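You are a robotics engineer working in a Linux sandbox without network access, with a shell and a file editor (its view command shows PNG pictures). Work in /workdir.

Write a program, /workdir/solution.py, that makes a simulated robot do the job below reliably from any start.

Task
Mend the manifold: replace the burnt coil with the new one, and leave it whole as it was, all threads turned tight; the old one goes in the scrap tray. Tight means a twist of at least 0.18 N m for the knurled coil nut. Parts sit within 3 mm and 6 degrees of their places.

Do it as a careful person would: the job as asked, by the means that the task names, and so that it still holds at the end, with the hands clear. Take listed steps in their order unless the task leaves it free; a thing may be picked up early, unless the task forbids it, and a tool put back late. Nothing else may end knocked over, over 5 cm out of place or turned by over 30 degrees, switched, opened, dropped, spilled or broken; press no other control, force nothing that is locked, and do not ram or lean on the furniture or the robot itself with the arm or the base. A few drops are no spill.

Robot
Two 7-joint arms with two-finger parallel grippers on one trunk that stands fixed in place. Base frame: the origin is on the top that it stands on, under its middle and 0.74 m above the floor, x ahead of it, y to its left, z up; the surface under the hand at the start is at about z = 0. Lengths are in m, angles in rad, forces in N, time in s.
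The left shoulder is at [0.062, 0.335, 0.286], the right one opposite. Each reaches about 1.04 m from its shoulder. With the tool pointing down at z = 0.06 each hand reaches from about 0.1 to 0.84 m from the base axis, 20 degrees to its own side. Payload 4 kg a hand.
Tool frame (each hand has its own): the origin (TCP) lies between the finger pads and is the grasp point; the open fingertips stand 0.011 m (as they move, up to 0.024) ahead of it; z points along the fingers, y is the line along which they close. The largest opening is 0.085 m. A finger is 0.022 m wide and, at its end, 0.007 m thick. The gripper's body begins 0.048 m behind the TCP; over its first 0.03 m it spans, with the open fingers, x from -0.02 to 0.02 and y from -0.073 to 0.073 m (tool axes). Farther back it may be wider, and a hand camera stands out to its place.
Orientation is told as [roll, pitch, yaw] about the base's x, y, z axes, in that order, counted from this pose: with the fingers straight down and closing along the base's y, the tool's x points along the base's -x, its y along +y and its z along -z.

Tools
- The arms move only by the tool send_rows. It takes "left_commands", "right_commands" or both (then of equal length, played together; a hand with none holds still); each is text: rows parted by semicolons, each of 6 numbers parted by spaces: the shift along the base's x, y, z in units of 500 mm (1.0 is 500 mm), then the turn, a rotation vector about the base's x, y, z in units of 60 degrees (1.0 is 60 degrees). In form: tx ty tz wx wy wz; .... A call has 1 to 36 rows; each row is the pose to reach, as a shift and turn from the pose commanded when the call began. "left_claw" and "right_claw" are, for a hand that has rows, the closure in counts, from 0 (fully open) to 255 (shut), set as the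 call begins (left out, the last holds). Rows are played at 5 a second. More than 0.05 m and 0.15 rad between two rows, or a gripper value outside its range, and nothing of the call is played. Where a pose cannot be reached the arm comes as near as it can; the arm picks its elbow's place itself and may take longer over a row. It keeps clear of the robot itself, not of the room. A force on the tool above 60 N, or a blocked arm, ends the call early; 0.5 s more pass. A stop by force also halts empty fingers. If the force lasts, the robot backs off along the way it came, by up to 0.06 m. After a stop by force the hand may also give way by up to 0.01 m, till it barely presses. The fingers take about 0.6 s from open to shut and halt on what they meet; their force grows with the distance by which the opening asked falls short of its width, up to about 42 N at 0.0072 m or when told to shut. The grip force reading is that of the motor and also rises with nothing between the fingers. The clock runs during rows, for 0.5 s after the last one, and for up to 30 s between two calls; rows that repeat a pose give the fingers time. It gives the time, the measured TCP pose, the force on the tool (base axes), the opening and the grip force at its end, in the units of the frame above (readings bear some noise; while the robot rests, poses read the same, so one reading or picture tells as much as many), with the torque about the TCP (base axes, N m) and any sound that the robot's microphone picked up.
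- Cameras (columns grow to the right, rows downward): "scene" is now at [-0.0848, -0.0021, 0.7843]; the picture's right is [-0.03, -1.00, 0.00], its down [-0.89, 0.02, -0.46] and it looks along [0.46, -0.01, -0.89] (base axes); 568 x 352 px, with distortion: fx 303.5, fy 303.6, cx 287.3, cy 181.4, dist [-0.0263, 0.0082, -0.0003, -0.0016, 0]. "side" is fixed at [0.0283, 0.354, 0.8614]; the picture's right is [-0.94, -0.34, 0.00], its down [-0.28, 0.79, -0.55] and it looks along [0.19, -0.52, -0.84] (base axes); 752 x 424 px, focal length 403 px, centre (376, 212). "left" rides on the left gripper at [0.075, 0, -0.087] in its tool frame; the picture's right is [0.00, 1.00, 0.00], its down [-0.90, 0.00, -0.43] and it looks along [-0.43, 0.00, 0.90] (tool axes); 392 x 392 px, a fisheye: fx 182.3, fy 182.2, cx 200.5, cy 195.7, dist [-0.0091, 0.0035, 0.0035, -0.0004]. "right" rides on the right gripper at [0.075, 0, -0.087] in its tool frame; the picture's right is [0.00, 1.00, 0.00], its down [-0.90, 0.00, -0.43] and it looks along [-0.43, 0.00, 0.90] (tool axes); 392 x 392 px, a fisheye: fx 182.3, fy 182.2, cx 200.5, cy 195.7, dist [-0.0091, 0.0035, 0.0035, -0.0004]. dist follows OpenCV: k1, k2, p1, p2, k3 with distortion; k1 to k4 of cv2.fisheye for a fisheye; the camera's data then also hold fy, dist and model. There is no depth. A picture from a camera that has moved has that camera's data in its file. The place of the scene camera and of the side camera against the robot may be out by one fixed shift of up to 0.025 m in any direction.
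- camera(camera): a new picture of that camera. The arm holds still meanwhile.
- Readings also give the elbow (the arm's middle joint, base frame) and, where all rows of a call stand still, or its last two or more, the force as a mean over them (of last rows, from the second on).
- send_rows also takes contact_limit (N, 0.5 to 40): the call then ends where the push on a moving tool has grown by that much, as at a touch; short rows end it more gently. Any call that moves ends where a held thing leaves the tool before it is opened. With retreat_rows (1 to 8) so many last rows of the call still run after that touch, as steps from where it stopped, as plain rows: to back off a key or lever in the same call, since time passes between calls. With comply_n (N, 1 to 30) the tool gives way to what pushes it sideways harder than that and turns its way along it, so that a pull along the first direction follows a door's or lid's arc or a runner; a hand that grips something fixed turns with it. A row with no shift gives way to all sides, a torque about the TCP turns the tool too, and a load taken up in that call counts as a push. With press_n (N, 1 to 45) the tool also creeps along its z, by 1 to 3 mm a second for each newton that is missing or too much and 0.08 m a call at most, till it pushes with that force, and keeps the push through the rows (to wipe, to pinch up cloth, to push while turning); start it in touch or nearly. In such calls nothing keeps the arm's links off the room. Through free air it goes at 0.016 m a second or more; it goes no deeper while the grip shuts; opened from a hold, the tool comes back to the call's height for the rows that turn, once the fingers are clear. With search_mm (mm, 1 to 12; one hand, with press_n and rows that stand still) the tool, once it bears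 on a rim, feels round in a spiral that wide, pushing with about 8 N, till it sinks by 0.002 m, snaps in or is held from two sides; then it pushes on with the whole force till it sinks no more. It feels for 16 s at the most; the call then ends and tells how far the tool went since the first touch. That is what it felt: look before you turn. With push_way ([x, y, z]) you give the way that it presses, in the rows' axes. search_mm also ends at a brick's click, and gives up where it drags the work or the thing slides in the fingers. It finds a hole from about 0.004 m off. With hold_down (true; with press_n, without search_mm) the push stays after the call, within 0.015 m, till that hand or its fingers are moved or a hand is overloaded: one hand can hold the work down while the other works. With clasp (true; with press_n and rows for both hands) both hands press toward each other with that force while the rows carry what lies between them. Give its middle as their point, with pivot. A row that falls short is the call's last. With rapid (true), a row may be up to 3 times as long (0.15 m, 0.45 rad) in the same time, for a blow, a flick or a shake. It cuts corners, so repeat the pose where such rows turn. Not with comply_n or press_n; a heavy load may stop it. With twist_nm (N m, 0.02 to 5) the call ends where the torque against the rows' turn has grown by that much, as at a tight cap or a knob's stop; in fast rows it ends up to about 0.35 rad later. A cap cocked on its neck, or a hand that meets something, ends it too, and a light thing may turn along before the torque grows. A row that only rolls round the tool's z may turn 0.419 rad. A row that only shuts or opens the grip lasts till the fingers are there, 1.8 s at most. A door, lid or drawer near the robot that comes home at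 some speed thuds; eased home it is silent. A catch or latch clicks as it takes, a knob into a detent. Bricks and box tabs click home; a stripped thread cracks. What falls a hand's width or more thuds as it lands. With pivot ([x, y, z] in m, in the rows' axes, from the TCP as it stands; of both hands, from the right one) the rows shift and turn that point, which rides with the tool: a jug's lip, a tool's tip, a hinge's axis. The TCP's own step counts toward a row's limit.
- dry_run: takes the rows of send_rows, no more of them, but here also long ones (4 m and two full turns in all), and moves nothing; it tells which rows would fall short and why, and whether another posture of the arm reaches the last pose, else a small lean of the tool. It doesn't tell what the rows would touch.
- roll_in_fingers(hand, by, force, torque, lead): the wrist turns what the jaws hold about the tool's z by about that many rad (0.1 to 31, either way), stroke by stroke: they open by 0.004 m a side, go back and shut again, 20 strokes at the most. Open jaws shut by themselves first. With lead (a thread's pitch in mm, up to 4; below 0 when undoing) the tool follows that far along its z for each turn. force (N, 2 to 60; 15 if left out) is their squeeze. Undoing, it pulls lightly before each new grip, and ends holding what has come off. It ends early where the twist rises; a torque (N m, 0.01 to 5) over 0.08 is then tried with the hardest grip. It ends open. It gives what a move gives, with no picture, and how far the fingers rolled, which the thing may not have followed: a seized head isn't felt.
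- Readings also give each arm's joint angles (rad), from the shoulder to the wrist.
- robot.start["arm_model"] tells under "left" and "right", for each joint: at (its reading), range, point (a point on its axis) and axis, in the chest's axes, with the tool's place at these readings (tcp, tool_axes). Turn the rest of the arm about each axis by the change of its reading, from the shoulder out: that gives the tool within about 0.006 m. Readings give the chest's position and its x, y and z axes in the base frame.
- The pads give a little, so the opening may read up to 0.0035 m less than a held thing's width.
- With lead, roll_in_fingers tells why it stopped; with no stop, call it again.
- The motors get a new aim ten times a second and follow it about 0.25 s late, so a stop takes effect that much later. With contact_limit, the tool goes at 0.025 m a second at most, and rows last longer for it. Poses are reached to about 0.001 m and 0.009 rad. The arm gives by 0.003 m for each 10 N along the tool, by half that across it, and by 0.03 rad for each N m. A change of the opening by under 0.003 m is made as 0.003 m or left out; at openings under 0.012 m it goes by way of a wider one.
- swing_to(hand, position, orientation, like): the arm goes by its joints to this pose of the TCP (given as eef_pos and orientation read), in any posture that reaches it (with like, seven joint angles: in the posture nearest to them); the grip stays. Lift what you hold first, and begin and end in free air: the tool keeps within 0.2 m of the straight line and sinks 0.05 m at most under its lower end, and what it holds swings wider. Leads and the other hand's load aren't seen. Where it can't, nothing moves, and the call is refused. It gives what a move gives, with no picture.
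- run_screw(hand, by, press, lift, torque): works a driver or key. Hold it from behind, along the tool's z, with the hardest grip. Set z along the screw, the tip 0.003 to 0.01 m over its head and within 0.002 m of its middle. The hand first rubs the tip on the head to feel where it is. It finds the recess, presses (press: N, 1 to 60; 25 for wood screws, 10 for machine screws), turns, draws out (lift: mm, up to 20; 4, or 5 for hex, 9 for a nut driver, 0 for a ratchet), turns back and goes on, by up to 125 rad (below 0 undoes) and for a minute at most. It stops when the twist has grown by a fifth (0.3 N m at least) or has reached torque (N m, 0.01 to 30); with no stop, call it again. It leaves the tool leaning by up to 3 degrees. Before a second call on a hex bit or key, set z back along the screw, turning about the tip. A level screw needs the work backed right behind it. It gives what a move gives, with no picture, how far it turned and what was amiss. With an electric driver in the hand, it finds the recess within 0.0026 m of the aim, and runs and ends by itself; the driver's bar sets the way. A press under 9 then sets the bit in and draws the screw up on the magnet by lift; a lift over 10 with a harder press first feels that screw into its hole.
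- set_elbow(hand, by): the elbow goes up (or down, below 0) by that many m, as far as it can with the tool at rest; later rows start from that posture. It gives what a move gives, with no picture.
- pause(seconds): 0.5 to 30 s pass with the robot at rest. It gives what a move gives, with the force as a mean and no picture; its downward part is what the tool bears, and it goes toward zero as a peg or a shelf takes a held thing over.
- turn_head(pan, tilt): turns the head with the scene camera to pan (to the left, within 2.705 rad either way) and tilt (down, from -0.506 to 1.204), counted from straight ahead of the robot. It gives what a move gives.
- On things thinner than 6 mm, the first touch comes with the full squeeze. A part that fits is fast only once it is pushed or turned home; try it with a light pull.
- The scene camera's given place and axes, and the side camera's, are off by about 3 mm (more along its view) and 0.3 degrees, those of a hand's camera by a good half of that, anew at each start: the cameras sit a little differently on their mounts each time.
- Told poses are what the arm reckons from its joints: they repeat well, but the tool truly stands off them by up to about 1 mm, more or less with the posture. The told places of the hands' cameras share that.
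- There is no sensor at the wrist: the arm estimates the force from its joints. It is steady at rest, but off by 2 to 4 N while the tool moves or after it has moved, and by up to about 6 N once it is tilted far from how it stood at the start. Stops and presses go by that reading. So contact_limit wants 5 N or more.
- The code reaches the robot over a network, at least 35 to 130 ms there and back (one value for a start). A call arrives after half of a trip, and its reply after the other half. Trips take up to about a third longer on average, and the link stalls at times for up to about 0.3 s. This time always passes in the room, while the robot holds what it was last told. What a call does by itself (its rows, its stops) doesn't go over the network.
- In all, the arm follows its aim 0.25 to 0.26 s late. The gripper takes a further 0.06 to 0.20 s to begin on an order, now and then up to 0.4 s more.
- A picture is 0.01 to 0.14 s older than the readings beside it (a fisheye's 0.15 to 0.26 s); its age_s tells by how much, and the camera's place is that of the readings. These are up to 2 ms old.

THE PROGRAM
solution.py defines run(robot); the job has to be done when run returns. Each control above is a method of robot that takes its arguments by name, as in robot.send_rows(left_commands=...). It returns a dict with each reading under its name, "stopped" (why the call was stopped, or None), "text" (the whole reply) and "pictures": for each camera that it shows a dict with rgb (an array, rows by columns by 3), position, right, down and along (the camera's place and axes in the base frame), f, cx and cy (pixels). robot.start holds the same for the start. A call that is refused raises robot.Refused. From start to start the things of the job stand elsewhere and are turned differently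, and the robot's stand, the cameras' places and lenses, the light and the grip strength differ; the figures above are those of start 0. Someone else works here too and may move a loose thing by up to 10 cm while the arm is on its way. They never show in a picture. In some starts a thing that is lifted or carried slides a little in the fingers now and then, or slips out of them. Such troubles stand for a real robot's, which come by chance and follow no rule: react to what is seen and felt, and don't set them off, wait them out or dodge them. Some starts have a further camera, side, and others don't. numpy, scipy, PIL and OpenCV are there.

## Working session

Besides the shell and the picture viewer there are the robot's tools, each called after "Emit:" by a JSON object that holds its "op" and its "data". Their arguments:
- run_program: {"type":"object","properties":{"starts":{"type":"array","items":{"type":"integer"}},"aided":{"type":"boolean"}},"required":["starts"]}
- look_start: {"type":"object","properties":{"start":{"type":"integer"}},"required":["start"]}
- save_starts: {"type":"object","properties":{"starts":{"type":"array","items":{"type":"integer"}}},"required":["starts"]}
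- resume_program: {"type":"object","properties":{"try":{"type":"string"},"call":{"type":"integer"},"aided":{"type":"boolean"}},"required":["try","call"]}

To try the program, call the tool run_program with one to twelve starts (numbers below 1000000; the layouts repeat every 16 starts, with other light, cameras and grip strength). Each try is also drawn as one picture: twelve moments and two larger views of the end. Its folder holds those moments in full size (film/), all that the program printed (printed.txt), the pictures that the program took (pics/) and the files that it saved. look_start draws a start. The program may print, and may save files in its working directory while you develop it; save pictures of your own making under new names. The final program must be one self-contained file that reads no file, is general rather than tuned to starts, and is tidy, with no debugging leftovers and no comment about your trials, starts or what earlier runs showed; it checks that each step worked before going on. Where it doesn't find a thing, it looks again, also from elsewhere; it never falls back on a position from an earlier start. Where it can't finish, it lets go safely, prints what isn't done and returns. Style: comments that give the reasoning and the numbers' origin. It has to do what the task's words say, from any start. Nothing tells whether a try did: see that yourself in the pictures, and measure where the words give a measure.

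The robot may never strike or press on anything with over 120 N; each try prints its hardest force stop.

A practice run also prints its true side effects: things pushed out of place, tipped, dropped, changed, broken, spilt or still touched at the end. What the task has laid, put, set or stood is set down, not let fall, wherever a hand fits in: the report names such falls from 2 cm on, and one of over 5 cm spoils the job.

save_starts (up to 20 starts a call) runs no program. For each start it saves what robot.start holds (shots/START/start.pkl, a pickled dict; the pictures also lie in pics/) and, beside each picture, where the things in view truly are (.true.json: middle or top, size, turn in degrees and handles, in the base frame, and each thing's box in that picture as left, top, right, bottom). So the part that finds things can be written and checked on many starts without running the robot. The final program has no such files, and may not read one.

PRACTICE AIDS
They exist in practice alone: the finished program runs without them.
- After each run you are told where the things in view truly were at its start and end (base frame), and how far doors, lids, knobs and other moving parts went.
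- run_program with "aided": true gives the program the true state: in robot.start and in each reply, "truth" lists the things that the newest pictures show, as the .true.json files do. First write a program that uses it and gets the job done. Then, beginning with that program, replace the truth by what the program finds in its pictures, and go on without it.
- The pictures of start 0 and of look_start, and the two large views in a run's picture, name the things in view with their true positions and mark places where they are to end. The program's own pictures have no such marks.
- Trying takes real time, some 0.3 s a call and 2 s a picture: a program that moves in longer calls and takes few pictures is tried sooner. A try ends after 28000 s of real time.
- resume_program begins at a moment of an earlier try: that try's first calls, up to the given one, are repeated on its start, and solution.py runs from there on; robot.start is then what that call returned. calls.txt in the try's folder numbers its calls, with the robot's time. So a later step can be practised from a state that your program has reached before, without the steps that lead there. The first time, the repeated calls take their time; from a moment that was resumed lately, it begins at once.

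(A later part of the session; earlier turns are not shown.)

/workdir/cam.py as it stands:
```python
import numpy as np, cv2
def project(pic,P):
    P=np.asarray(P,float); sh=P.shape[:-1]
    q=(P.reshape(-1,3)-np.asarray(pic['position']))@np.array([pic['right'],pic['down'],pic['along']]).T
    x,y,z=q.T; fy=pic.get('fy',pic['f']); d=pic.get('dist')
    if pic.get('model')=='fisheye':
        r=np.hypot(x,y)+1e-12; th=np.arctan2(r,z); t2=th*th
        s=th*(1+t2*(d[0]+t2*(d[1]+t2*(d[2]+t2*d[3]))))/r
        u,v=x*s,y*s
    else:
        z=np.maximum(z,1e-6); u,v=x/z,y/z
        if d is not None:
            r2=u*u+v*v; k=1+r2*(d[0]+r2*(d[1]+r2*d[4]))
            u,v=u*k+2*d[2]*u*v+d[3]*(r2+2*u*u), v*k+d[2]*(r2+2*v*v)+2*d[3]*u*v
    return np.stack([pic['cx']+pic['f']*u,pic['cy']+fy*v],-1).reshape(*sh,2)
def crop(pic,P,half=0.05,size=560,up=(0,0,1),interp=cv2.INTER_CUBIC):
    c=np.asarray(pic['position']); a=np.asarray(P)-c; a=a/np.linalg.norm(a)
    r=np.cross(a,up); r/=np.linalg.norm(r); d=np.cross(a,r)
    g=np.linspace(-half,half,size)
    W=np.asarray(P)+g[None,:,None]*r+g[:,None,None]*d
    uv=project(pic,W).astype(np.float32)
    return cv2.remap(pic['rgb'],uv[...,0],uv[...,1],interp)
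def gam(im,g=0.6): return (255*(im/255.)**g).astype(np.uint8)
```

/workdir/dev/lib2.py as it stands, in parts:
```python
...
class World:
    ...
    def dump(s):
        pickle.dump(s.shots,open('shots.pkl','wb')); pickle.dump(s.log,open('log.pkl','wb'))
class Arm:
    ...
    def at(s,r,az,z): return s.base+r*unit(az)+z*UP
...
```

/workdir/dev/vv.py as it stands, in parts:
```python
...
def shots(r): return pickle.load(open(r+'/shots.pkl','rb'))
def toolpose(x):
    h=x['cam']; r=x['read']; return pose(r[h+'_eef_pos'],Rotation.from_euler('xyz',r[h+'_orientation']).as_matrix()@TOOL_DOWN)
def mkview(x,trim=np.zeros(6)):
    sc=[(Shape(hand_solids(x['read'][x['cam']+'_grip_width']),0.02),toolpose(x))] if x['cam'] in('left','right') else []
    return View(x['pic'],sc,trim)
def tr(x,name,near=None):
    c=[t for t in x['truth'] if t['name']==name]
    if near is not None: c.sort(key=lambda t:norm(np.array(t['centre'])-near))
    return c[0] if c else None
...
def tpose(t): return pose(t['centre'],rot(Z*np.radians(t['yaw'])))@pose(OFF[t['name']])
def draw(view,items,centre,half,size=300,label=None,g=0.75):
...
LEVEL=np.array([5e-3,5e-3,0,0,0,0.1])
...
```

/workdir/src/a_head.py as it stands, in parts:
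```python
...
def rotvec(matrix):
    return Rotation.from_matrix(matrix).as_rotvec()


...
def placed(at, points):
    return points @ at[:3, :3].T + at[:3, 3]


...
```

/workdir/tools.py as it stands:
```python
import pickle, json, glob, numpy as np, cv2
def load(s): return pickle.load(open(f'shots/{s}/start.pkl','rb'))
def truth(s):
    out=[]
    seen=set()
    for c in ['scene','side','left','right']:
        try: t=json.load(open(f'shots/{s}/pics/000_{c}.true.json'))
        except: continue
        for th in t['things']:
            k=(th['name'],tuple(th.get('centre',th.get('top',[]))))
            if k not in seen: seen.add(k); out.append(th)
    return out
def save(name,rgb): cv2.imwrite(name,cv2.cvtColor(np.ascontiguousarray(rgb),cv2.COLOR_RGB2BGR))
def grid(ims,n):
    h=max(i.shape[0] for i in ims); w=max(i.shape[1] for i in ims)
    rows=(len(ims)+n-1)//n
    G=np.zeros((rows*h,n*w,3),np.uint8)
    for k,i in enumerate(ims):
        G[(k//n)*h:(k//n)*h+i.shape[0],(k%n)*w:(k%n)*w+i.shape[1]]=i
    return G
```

View /workdir/v/a.png

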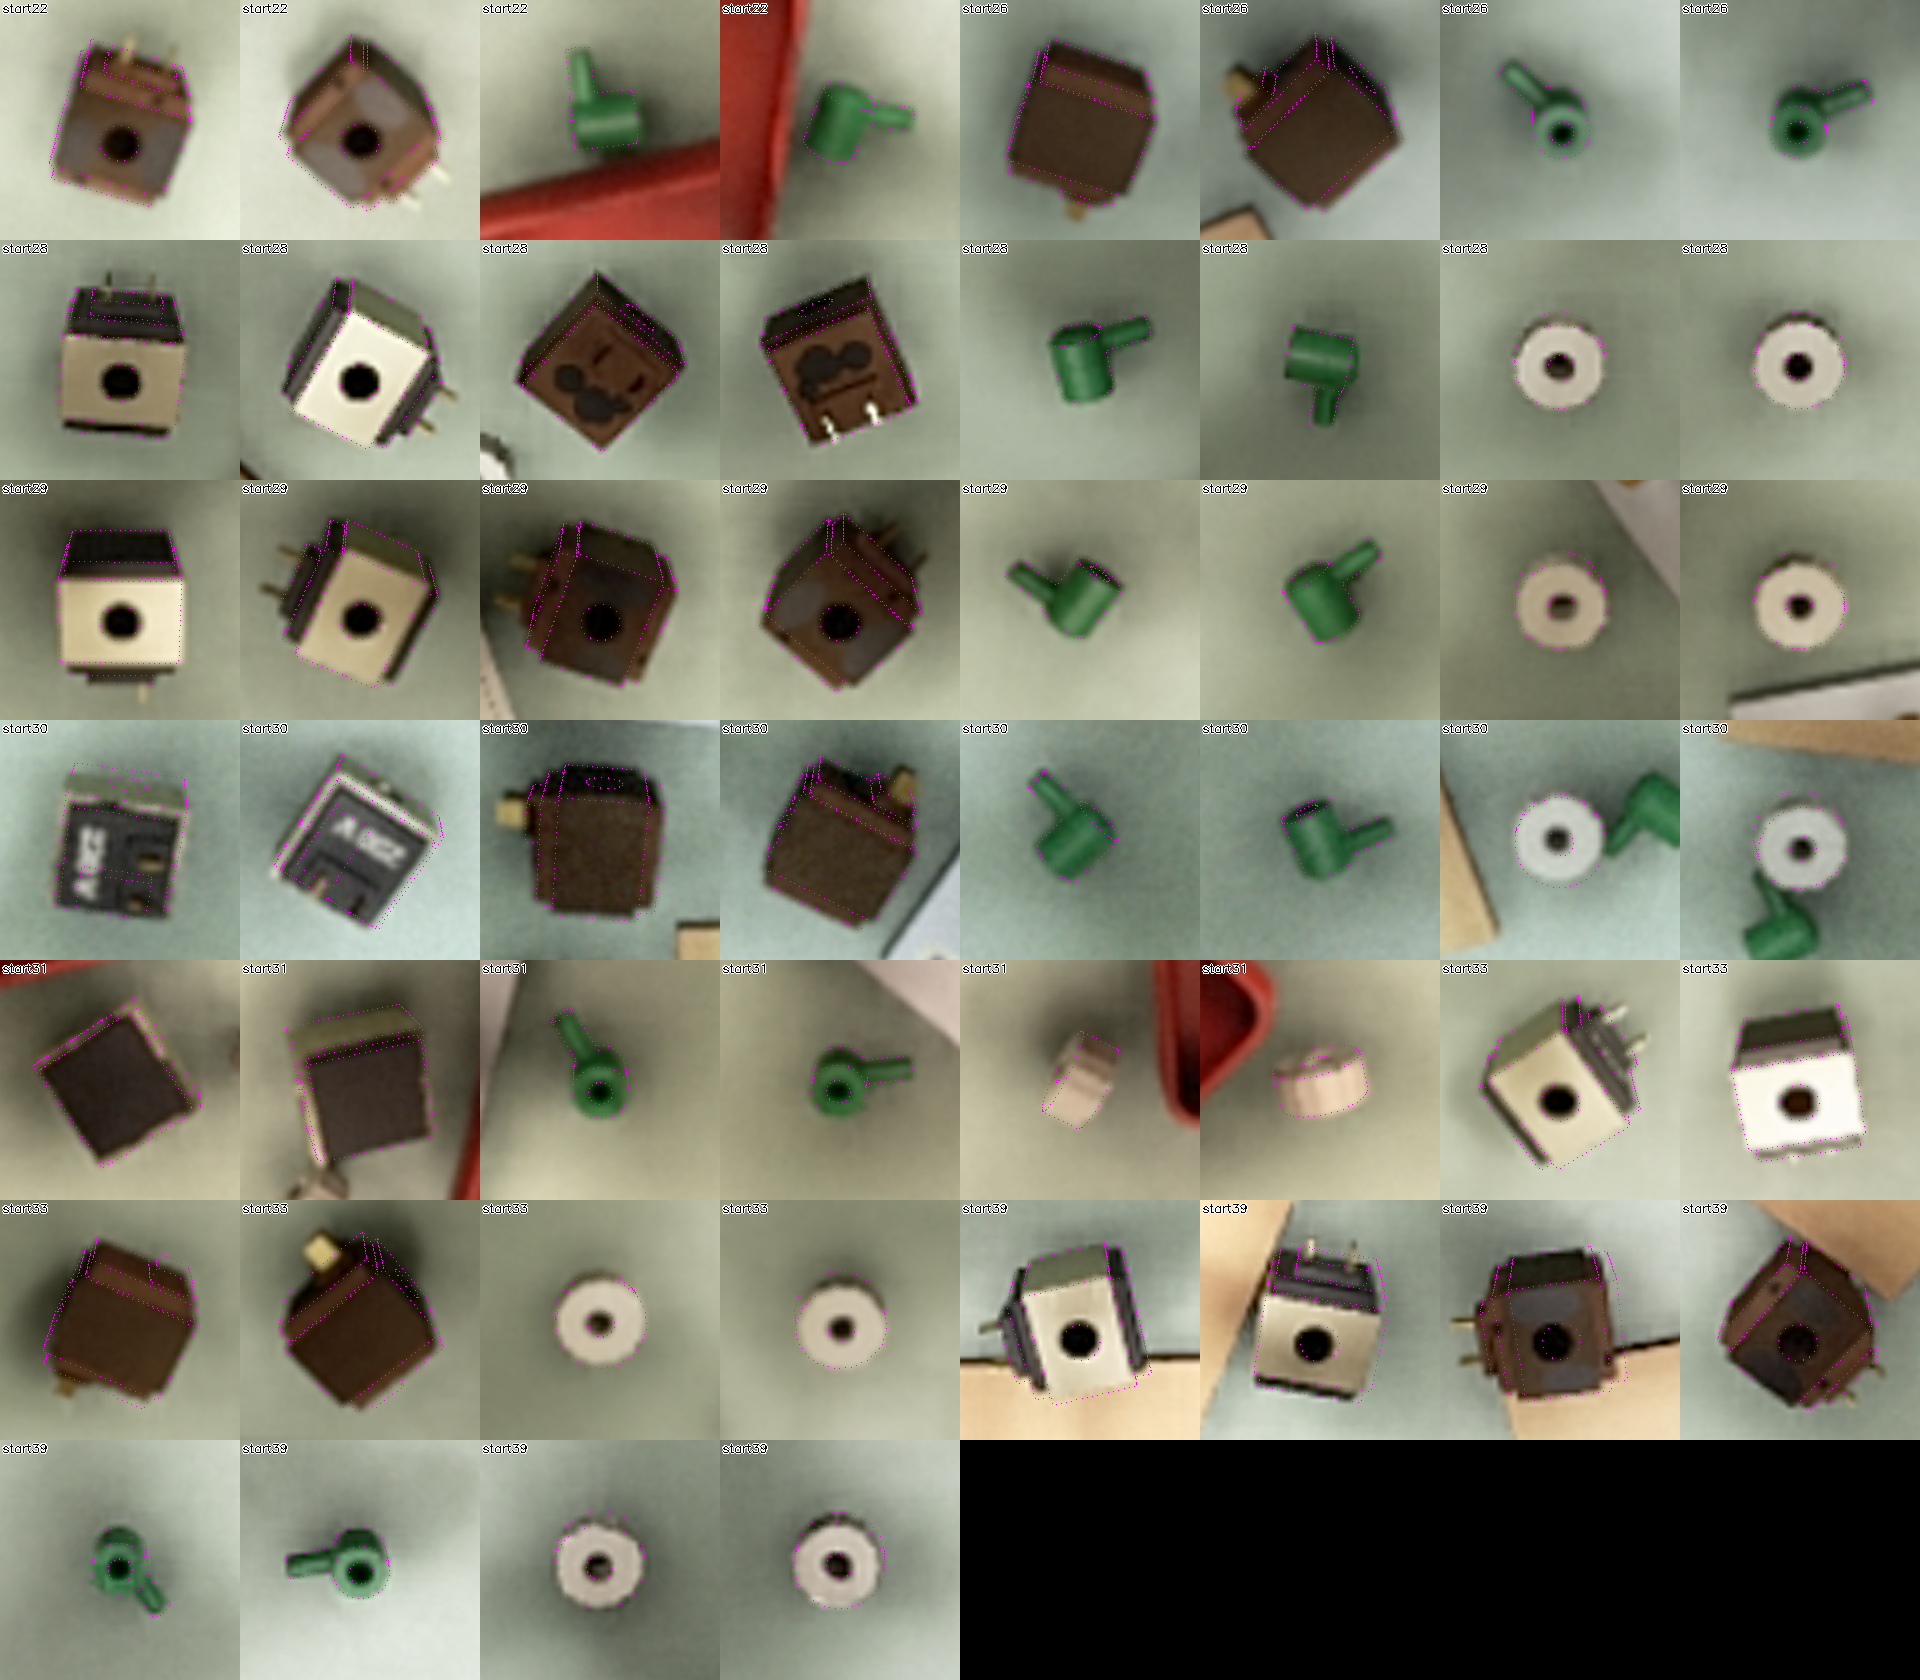

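```bash
cd /workdir && cat > dev/v8.py <<'E'
from vv import *
ims=[]
for r,tags in (('018_start1',('coil before','coil open','coil lifted','coil over')),('018_start6',('coil before','coil open','coil lifted','coil over')),('018_start8',('coil before','coil open')),('018_start11',('coil open','coil lifted'))):
    for x in shots('runs/'+r):
        if x['tag'] in tags:
            v=mkview(x); at=tpose(tr(x,'new coil')); at=fit(COIL_SHAPE,at,[v],LEVEL)
            ims.append(draw(v,[(COIL_SHAPE,at)] if len(ims)%2 else [],at[:3,3],0.035,480,r+x['tag']))
save('v/a.png',grid(ims,4))
E
python3 dev/v8.py
```

```text
(no output)
```

View /workdir/v/a.png

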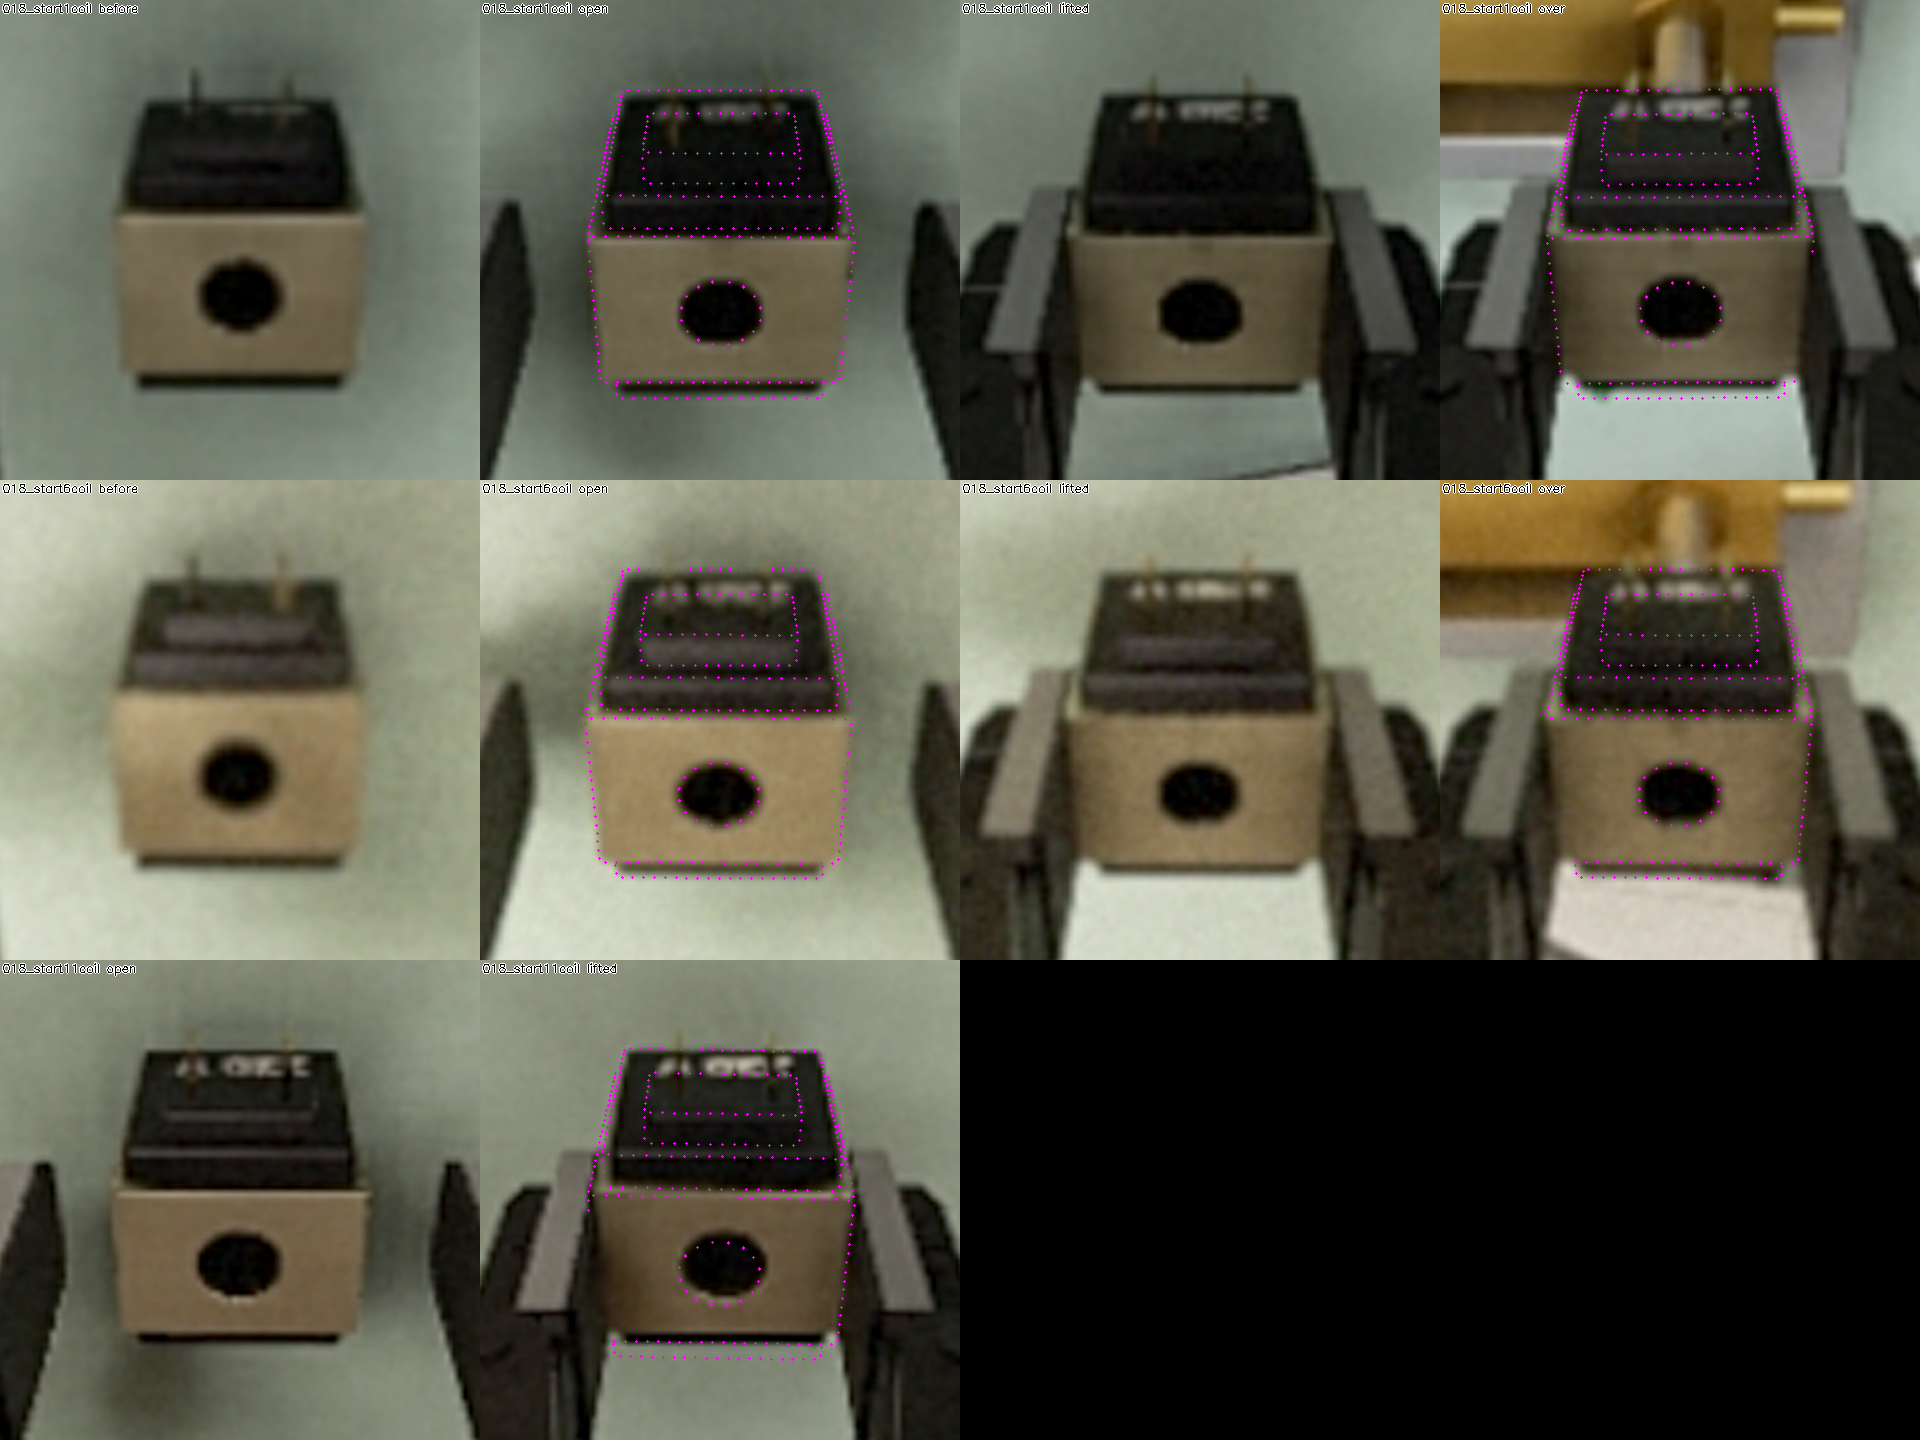

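```bash
cd /workdir && cat > dev/t_cal.py <<'E'
from vv import *
import collections
def vertical(x): return toolpose(x)[2,2]<-0.99
TR={}; errs=collections.defaultdict(list)
for r in sorted(glob.glob('runs/020_*')):
    S=shots(r); F=[x for x in S if x['tag']=='V full']; Vv=[x for x in F if vertical(x)]
    T=tpose(tr(F[0],'manifold base')); out=[]
    for sub in (Vv[0::2],Vv[1::2],F):
        V=[mkview(x) for x in sub]; trim=np.zeros(6); at=fit(MANIFOLD,T,V,LEVEL,[(STACK,T)])
        t0=time.time(); at=fit(MANIFOLD,at,V,np.array([5e-3,5e-3,5e-4,0,0,0.1]),[(STACK,T)],trim,reaches=(2,1.5,1.5,1.2,1.2,1,1,1,1,1)); 
        out.append('%s %s z %.1f'%((trim[:3]*1e3).round(1),np.degrees(trim[3:]).round(2),at[2,3]*1e3))
        if sub is not F and len(sub)==len(Vv[0::2]): first=trim.copy()
    TR[r]=trim; print(r[9:],' | '.join(out),'%.1fs'%(time.time()-t0))
    for tag in ('V full','V noelbow','V nonut','V bare'):
        F=[x for x in S if x['tag']==tag]
        if not F: continue
        T=tpose(tr(F[0],'manifold base')); ref=fit(MANIFOLD,T,[mkview(x,trim) for x in F],LEVEL,[(STACK,T)]); st=placed(ref,-X*0.042)
        for x in F:
            if vertical(x):
                at=fit(MANIFOLD,T,[mkview(x,first)],LEVEL,[(STACK,T)]); e=(placed(at,-X*0.042)-st)@toolpose(x)[:3,:3]
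                errs[r[9:]].append(np.r_[e[:2]*1e3,np.degrees(rotvec(at[:3,:3]@ref[:3,:3].T)[2])])
for k,e in errs.items(): print(k,np.mean(e,0).round(2),np.std(e,0).round(2),np.abs(e).max(0).round(2))
pickle.dump(TR,open('dev/trims.pkl','wb'))
E
python3 dev/t_cal.py
```

```text
start1 [-0.6  2.6 -1.2] [ 0.38 -0.03 -0.01] z -0.2 | [-0.6  2.2 -1.3] [ 0.27 -0.03 -0.  ] z -0.2 | [-0.4  2.9 -1.8] [ 0.4  -0.06 -0.02] z 0.5 0.7s
start11 [-0.6  1.3 -3.2] [0.4  0.04 0.03] z -0.4 | [-0.3  0.5 -3.4] [ 0.17 -0.11 -0.05] z -0.4 | [-0.7  1.8 -3.9] [ 0.43  0.08 -0.28] z 0.5 0.8s
start13 [-1.   1.7  2.8] [ 0.32 -0.01  0.01] z 0.2 | [-1.4  1.3  2.9] [0.24 0.08 0.06] z 0.2 | [-1.9  1.9  3.6] [ 0.42  0.24 -0.09] z -0.2 0.8s
start15 [ 0.2  0.6 -2.7] [0.48 0.03 0.  ] z -0.3 | [ 0.3  0.  -2.9] [ 0.32 -0.04 -0.02] z -0.3 | [ 0.5  1.1 -3.1] [ 0.54 -0.07 -0.01] z 0.4 1.0s
start22 [-0.8  0.9 -2.3] [ 0.32 -0.17 -0.06] z -0.3 | [-1.4  0.8 -2.1] [0.28 0.01 0.03] z -0.3 | [-0.7  1.3 -2. ] [ 0.42 -0.18  0.09] z -0.2 0.8s
start31 [ 0.3  1.3 -1. ] [ 0.46 -0.01 -0.02] z -0.2 | [ 0.4  0.9 -0.9] [ 0.34 -0.06 -0.03] z -0.1 | [-0.1  1.9 -1. ] [ 0.55  0.07 -0.1 ] z 0.4 1.0s
start6 [ 1.   1.  -0.9] [ 0.4  -0.08 -0.06] z -0.1 | [ 0.7  0.9 -0.9] [0.35 0.06 0.02] z -0.1 | [ 0.4  1.6 -0.2] [ 0.57  0.11 -0.3 ] z -0.3 0.8s
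start8 [0.2 0.2 0.4] [0.5  0.17 0.08] z 0.0 | [ 0.7 -0.   0.5] [ 0.5   0.01 -0.  ] z 0.1 | [0.5 0.7 0.7] [ 0.69  0.09 -0.08] z 0.1 0.8s
start1 [ 0.21 -0.13  0.08] [0.3  0.2  0.22] [0.85 0.45 0.74]
start11 [ 0.11  0.   -0.22] [0.15 0.22 0.12] [0.43 0.41 0.43]
start13 [0.2  0.12 0.04] [0.61 0.46 0.39] [1.89 0.93 0.65]
start15 [ 0.16 -0.05 -0.03] [0.22 0.2  0.15] [0.62 0.48 0.3 ]
start22 [ 0.2  -0.04  0.18] [0.32 0.22 0.25] [0.85 0.53 0.81]
start31 [ 0.13  0.11 -0.16] [0.21 0.2  0.1 ] [0.6  0.45 0.35]
start6 [ 0.21  0.02 -0.25] [0.29 0.28 0.17] [0.7  0.59 0.46]
start8 [ 0.07  0.16 -0.07] [0.29 0.24 0.27] [0.5  0.7  0.58]
```

```bash
cd /workdir && ls -la . src dev | head -120 && cat src/a_head.py src/b_models.py
```

```text
.:
total 64
drwxr-xr-x  9 agent agent  4096 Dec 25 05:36 .
drwxr-xr-x 22 root  root   4096 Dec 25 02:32 ..
-rw-r--r--  1 agent agent  1172 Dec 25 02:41 cam.py
drwxr-xr-x  2 agent agent  4096 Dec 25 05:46 dev
drwxr-xr-x  2 agent agent  4096 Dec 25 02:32 pics
drwxr-xr-x 48 agent agent  4096 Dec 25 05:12 runs
drwxr-xr-x 38 agent agent  4096 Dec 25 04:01 shots
-rw-r--r--  1 agent agent   427 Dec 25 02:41 show.py
-rw-r--r--  1 agent agent 14639 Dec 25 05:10 solution.py
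drwxr-xr-x  2 agent agent  4096 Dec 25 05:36 src
drwxr-xr-x  3 agent agent  4096 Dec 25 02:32 start0
-rw-r--r--  1 agent agent   822 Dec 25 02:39 tools.py
drwxr-xr-x  2 agent agent  4096 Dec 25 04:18 v

dev:
total 3152
drwxr-xr-x 2 agent agent    4096 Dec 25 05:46 .
drwxr-xr-x 9 agent agent    4096 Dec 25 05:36 ..
-rw-r--r-- 1 agent agent    2148 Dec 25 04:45 events.py
-rw-r--r-- 1 agent agent    5626 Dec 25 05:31 fit3.py
-rw-r--r-- 1 agent agent    2370 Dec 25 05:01 fitman.py
-rw-r--r-- 1 agent agent    2026 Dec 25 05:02 fitman2.py
-rw-r--r-- 1 agent agent     605 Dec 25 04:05 genlay.py
-rw-r--r-- 1 agent agent    1048 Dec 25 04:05 lay.py
-rw-r--r-- 1 agent agent    3599 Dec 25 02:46 lib0.py
-rw-r--r-- 1 agent agent    3589 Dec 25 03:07 lib1.py
-rw-r--r-- 1 agent agent    5222 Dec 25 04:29 lib2.py
-rw-r--r-- 1 agent agent    3343 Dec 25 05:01 man.pkl
-rw-r--r-- 1 agent agent    4021 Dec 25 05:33 man3.pkl
-rw-r--r-- 1 agent agent    1020 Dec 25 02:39 p1.py
-rw-r--r-- 1 agent agent    1104 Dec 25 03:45 p10.py
-rw-r--r-- 1 agent agent     992 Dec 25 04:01 p11.py
-rw-r--r-- 1 agent agent    1947 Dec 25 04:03 p12.py
-rw-r--r-- 1 agent agent    2339 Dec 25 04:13 p13.py
-rw-r--r-- 1 agent agent   13242 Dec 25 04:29 p14.py
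-rw-r--r-- 1 agent agent   10902 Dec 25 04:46 p15.py
-rw-r--r-- 1 agent agent    9417 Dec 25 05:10 p16.py
-rw-r--r-- 1 agent agent    1879 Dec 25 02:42 p2.py
-rw-r--r-- 1 agent agent     426 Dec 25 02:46 p3.py
-rw-r--r-- 1 agent agent    1041 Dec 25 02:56 p4.py
-rw-r--r-- 1 agent agent    1537 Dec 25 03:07 p5.py
-rw-r--r-- 1 agent agent     630 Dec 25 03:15 p6.py
-rw-r--r-- 1 agent agent    1211 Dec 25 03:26 p7.py
-rw-r--r-- 1 agent agent     485 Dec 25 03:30 p8.py
-rw-r--r-- 1 agent agent     949 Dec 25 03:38 p9.py
-rw-r--r-- 1 agent agent 2996893 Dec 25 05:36 paints.pkl
-rw-r--r-- 1 agent agent    1996 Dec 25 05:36 paints.py
-rw-r--r-- 1 agent agent    1487 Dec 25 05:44 t_cal.py
-rw-r--r-- 1 agent agent    1441 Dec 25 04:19 t_free.py
-rw-r--r-- 1 agent agent    1307 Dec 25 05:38 t_glob.py
-rw-r--r-- 1 agent agent     936 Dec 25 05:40 t_room.py
-rw-r--r-- 1 agent agent    1730 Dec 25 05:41 t_six.py
-rw-r--r-- 1 agent agent     895 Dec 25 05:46 trims.pkl
-rw-r--r-- 1 agent agent     521 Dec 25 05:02 v1.py
-rw-r--r-- 1 agent agent     566 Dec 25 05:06 v2.py
-rw-r--r-- 1 agent agent     724 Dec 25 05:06 v3.py
-rw-r--r-- 1 agent agent     205 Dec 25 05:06 v4.py
-rw-r--r-- 1 agent agent     777 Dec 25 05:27 v5.py
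-rw-r--r-- 1 agent agent     384 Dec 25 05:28 v6.py
-rw-r--r-- 1 agent agent     319 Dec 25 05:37 v7.py
-rw-r--r-- 1 agent agent     541 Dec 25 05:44 v8.py
-rw-r--r-- 1 agent agent    7340 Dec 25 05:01 vis0.py
-rw-r--r-- 1 agent agent    2716 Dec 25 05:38 vv.py

src:
total 36
drwxr-xr-x 2 agent agent  4096 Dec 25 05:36 .
drwxr-xr-x 9 agent agent  4096 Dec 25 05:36 ..
-rw-r--r-- 1 agent agent  1787 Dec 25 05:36 a_head.py
-rw-r--r-- 1 agent agent  6300 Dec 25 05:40 b_models.py
-rw-r--r-- 1 agent agent 12694 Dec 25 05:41 c_vision.py
import itertools
import re

import cv2
import numpy as np
from numpy.linalg import inv, norm
from scipy import ndimage
from scipy.spatial.transform import Rotation

# ---------------------------------------------------------------- geometry
# Poses are 4 x 4 matrices in the base frame.

MM = 1e-3
X, Y, Z = np.eye(3)
TOOL_DOWN = np.diag([-1.0, 1.0, -1.0])  # the tool's axes at roll = pitch = yaw = 0


def rot(vector):
    return Rotation.from_rotvec(vector).as_matrix()


def rotvec(matrix):
    return Rotation.from_matrix(matrix).as_rotvec()


def wrap(angle):
    return (angle + np.pi) % (2 * np.pi) - np.pi


def heading(angle):
    return np.array([np.cos(angle), np.sin(angle), 0.0])


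def pose(place=(0, 0, 0), axes=np.eye(3)):
    matrix = np.eye(4)
    matrix[:3, :3], matrix[:3, 3] = axes, place
    return matrix


def placed(at, points):
    return points @ at[:3, :3].T + at[:3, 3]


def shifted(at, by):
    return pose(by) @ at


def turned(at, by):
    """The pose turned about its own origin by a rotation vector in base axes."""
    return pose(at[:3, 3], rot(by) @ at[:3, :3])


def apart(a, b):
    """Distance and angle between two poses."""
    return norm(a[:3, 3] - b[:3, 3]), norm(rotvec(a[:3, :3] @ b[:3, :3].T))


def righting(axis):
    """The smallest turn that makes `axis` point up."""
    about = np.cross(axis, Z)
    return about / max(norm(about), 1e-9) * np.arctan2(norm(about), axis[2])


def tool(place, yaw, lean=(0, 0, 0)):
    """A tool pose: fingers down, turned by `yaw`, then tipped by the rotation vector `lean`."""
    return pose(place, rot(lean) @ rot(Z * yaw) @ TOOL_DOWN)


def yaw_and_lean(at):
    lean = -righting(-at[:3, 2])
    level = rot(-lean) @ at[:3, :3] @ TOOL_DOWN
    return np.arctan2(level[1, 0], level[0, 0]), lean


# ---------------------------------------------------------------- shapes
# Sizes are in mm, measured in close pictures of the things.


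class Solid:
    """A convex prism: a polygon across `axis`, drawn out over `span`."""

    def __init__(self, polygon, axis, span, paint, smooth=False):
        def spatial(flat, along):
            return np.roll(np.column_stack([np.full(len(flat), along), flat]), axis, 1)

        polygon = np.array(polygon, float)
        low, high = (spatial(polygon, end) * MM for end in span)
        step = np.roll(polygon, -1, 0) - polygon
        sides = spatial(step[:, ::-1] * [1, -1] / norm(step, axis=1)[:, None], 0.0)
        cap = np.eye(3)[axis]
        self.paint = paint
        self.corners = np.vstack([low, high])
        self.normals = np.vstack([sides, -cap, cap])
        self.offsets = (self.normals @ self.corners.T).max(1)
        # An edge is its two ends and, on a round side, the two faces that meet in it:
        # there it shows only where it is the outline.
        self.edges = []
        for i in range(len(polygon)):
            faces = (sides[i - 1], sides[i]) if smooth else (0 * cap, 0 * cap)
            self.edges += [(low[i], high[i], *faces)]
            self.edges += [(ring[i - 1], ring[i], 0 * cap, 0 * cap) for ring in (low, high)]


def box(x, y, z, paint=None):
    (x0, x1), (y0, y1) = sorted(x), sorted(y)
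    return Solid([(x0, y0), (x1, y0), (x1, y1), (x0, y1)], 2, sorted(z), paint)


def rod(middle, radius, axis, span, paint=None):
    angles = np.arange(16) * np.pi / 8
    ring = radius * 1.01 * np.column_stack([np.cos(angles), np.sin(angles)])  # 1.01: same area
    return Solid(middle + ring, axis, sorted(span), paint, smooth=True)


def both(half, middle=0.0):
    return middle - half, middle + half


class Shape:
    """Solids that move together, with points along their edges for matching pictures."""

    def __init__(self, solids, spacing=1.5 * MM):
        self.paints = [s.paint for s in solids]
        self.corners = np.vstack([s.corners for s in solids])
        self.normals = np.vstack([s.normals for s in solids])
        # Shrunk by a hair, so that no solid hides its own edges.
        self.offsets = np.concatenate([s.offsets for s in solids]) - 0.02 * MM
        self.first = np.cumsum([0] + [len(s.normals) for s in solids[:-1]])
        rows = []
        for a, b, *faces in (edge for s in solids for edge in s.edges):
            count = round(norm(b - a) / spacing)
            rows += [(a + (b - a) * (k + 0.5) / count, (b - a) / count, *faces) for k in range(count)]
        self.points, self.steps, *self.faces = np.array(rows).transpose(1, 0, 2)

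    def cast(self, at, eye, targets):
        """Where the rays from `eye` first meet the shape (1 is at the target), and in which solid."""
        rate = (targets - eye) @ at[:3, :3] @ self.normals.T + 1e-12
        way = (self.offsets - self.normals @ placed(inv(at), eye)) / rate
        enter = np.maximum.reduceat(np.where(rate < 0, way, 0), self.first, -1)
        leave = np.minimum.reduceat(np.where(rate > 0, way, np.inf), self.first, -1)
        enter[enter >= leave] = np.inf
        return enter.min(-1), enter.argmin(-1)

    def foot(self, at):
        return placed(at, self.corners)[:, 2].min()


# The parts have their origin on the bore at half height, z up the stem, y to the manifold's back.
def coil_solids(band, body, x=0.0, z=0.0):
    solids = [box(both(16.4, x), both(12), both(17.4, z), band),
              box(both(9.6, x), (-21, -16.7), (z + 1.5, z + 12.5), body)]  # the plug
    for side in (-1, 1):
        solids += [box(both(14.6, x), (side * 12, side * 16.7), both(15.5, z), body),
                   rod((x, 0), 5.3, 2, (z + side * 17.4, z + side * 17.5), "black")]
    return solids


def nut_solids(x=0.0, z=0.0):
    return [rod((x, 0), 13, 2, both(5.8, z), "white"),
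            rod((x, 0), 3.8, 2, (z + 5.8, z + 5.9), "bore"),
            rod((x, 0), 3.8, 2, (z - 5.8, z - 5.9), "bore")]


def elbow_solids(x=0.0, z=0.0):
    return [rod((x, 0), 7.9, 2, (z - 9.8, z + 8.2), "green"),
            rod((z + 4.4, x), 3.5, 1, (0, 21.4), "green"),  # the spout
            rod((x, 0), 3.4, 2, (z - 9.8, z - 9.9), "black")]


COIL_SHAPE = Shape(coil_solids("steel", "black"))
BURNT_SHAPE = Shape(coil_solids("burnt", "burnt"))
NUT_SHAPE = Shape(nut_solids())
ELBOW_SHAPE = Shape(elbow_solids())

# The manifold's origin is under its middle. The blue coil's stack is at +x and never changes;
# whatever is on the other stem is left out, and hides what lies behind it.
STEM = 42
MANIFOLD = Shape([box(both(88), both(51.6), (0, 8), "grey"),
                  box(both(63.7), both(13.5), (8, 33.7), "brass"),
                  box(both(66), (17.6, 20.9), (8, 52.2), "wall"),
                  rod((0, 21.5), 3.6, 0, both(80.5), "brass"),
                  rod((21.5, 0), 8.3, 1, (-20, 0), "brass"),
                  rod((21.5, 0), 3.2, 1, (-31, 0), "brass"),
                  box((-81.7, -2.7), (-49.5, -35), (8, 8.1), "white")]
                 + coil_solids("steel", "blue", STEM, 58.8) + nut_solids(STEM, 82.9)
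                 + elbow_solids(STEM, 103), 2.5 * MM)
STACK = Shape([box(both(18.5, -STEM), (-23, 18.5), (40, 78)), rod((-STEM, 0), 14.5, 2, (78, 92)),
               box(both(9.5, -STEM), (-9.5, 23), (92, 114))])
TRAY = Shape([box(both(62), both(52), (0, 4), "red")]
             + [box((s * 62, s * 65), both(55), (0, 30), "red") for s in (-1, 1)]
             + [box(both(62), (s * 52, s * 55), (0, 30), "red") for s in (-1, 1)], 3 * MM)


def fingertip(opening):
    """How far the fingertips stand ahead of the TCP: they ride on 57 mm links."""
    return np.sqrt(0.0571 ** 2 - (opening / 2 - 0.0049) ** 2) - 0.032


def hand_solids(opening):
    """The gripper in its tool frame: pads, finger backs, links and body."""
    half, tip = opening / 2 / MM, fingertip(opening) / MM
    solids = [box(both(20), both(45), (-78, -48)), rod((0, 0), 46, 2, (-150, -78))]
    for side in (-1, 1):
        solids += [box(both(11), (side * half, side * (half + 8)), (tip - 40, tip)),
                   box(both(11), (side * (half + 8), side * (half + 17)), (tip - 45, tip - 12)),
                   box(both(20), (side * (half + 2), side * (half / 4 + 62)), (-78, tip - 40))]
    return solids
```

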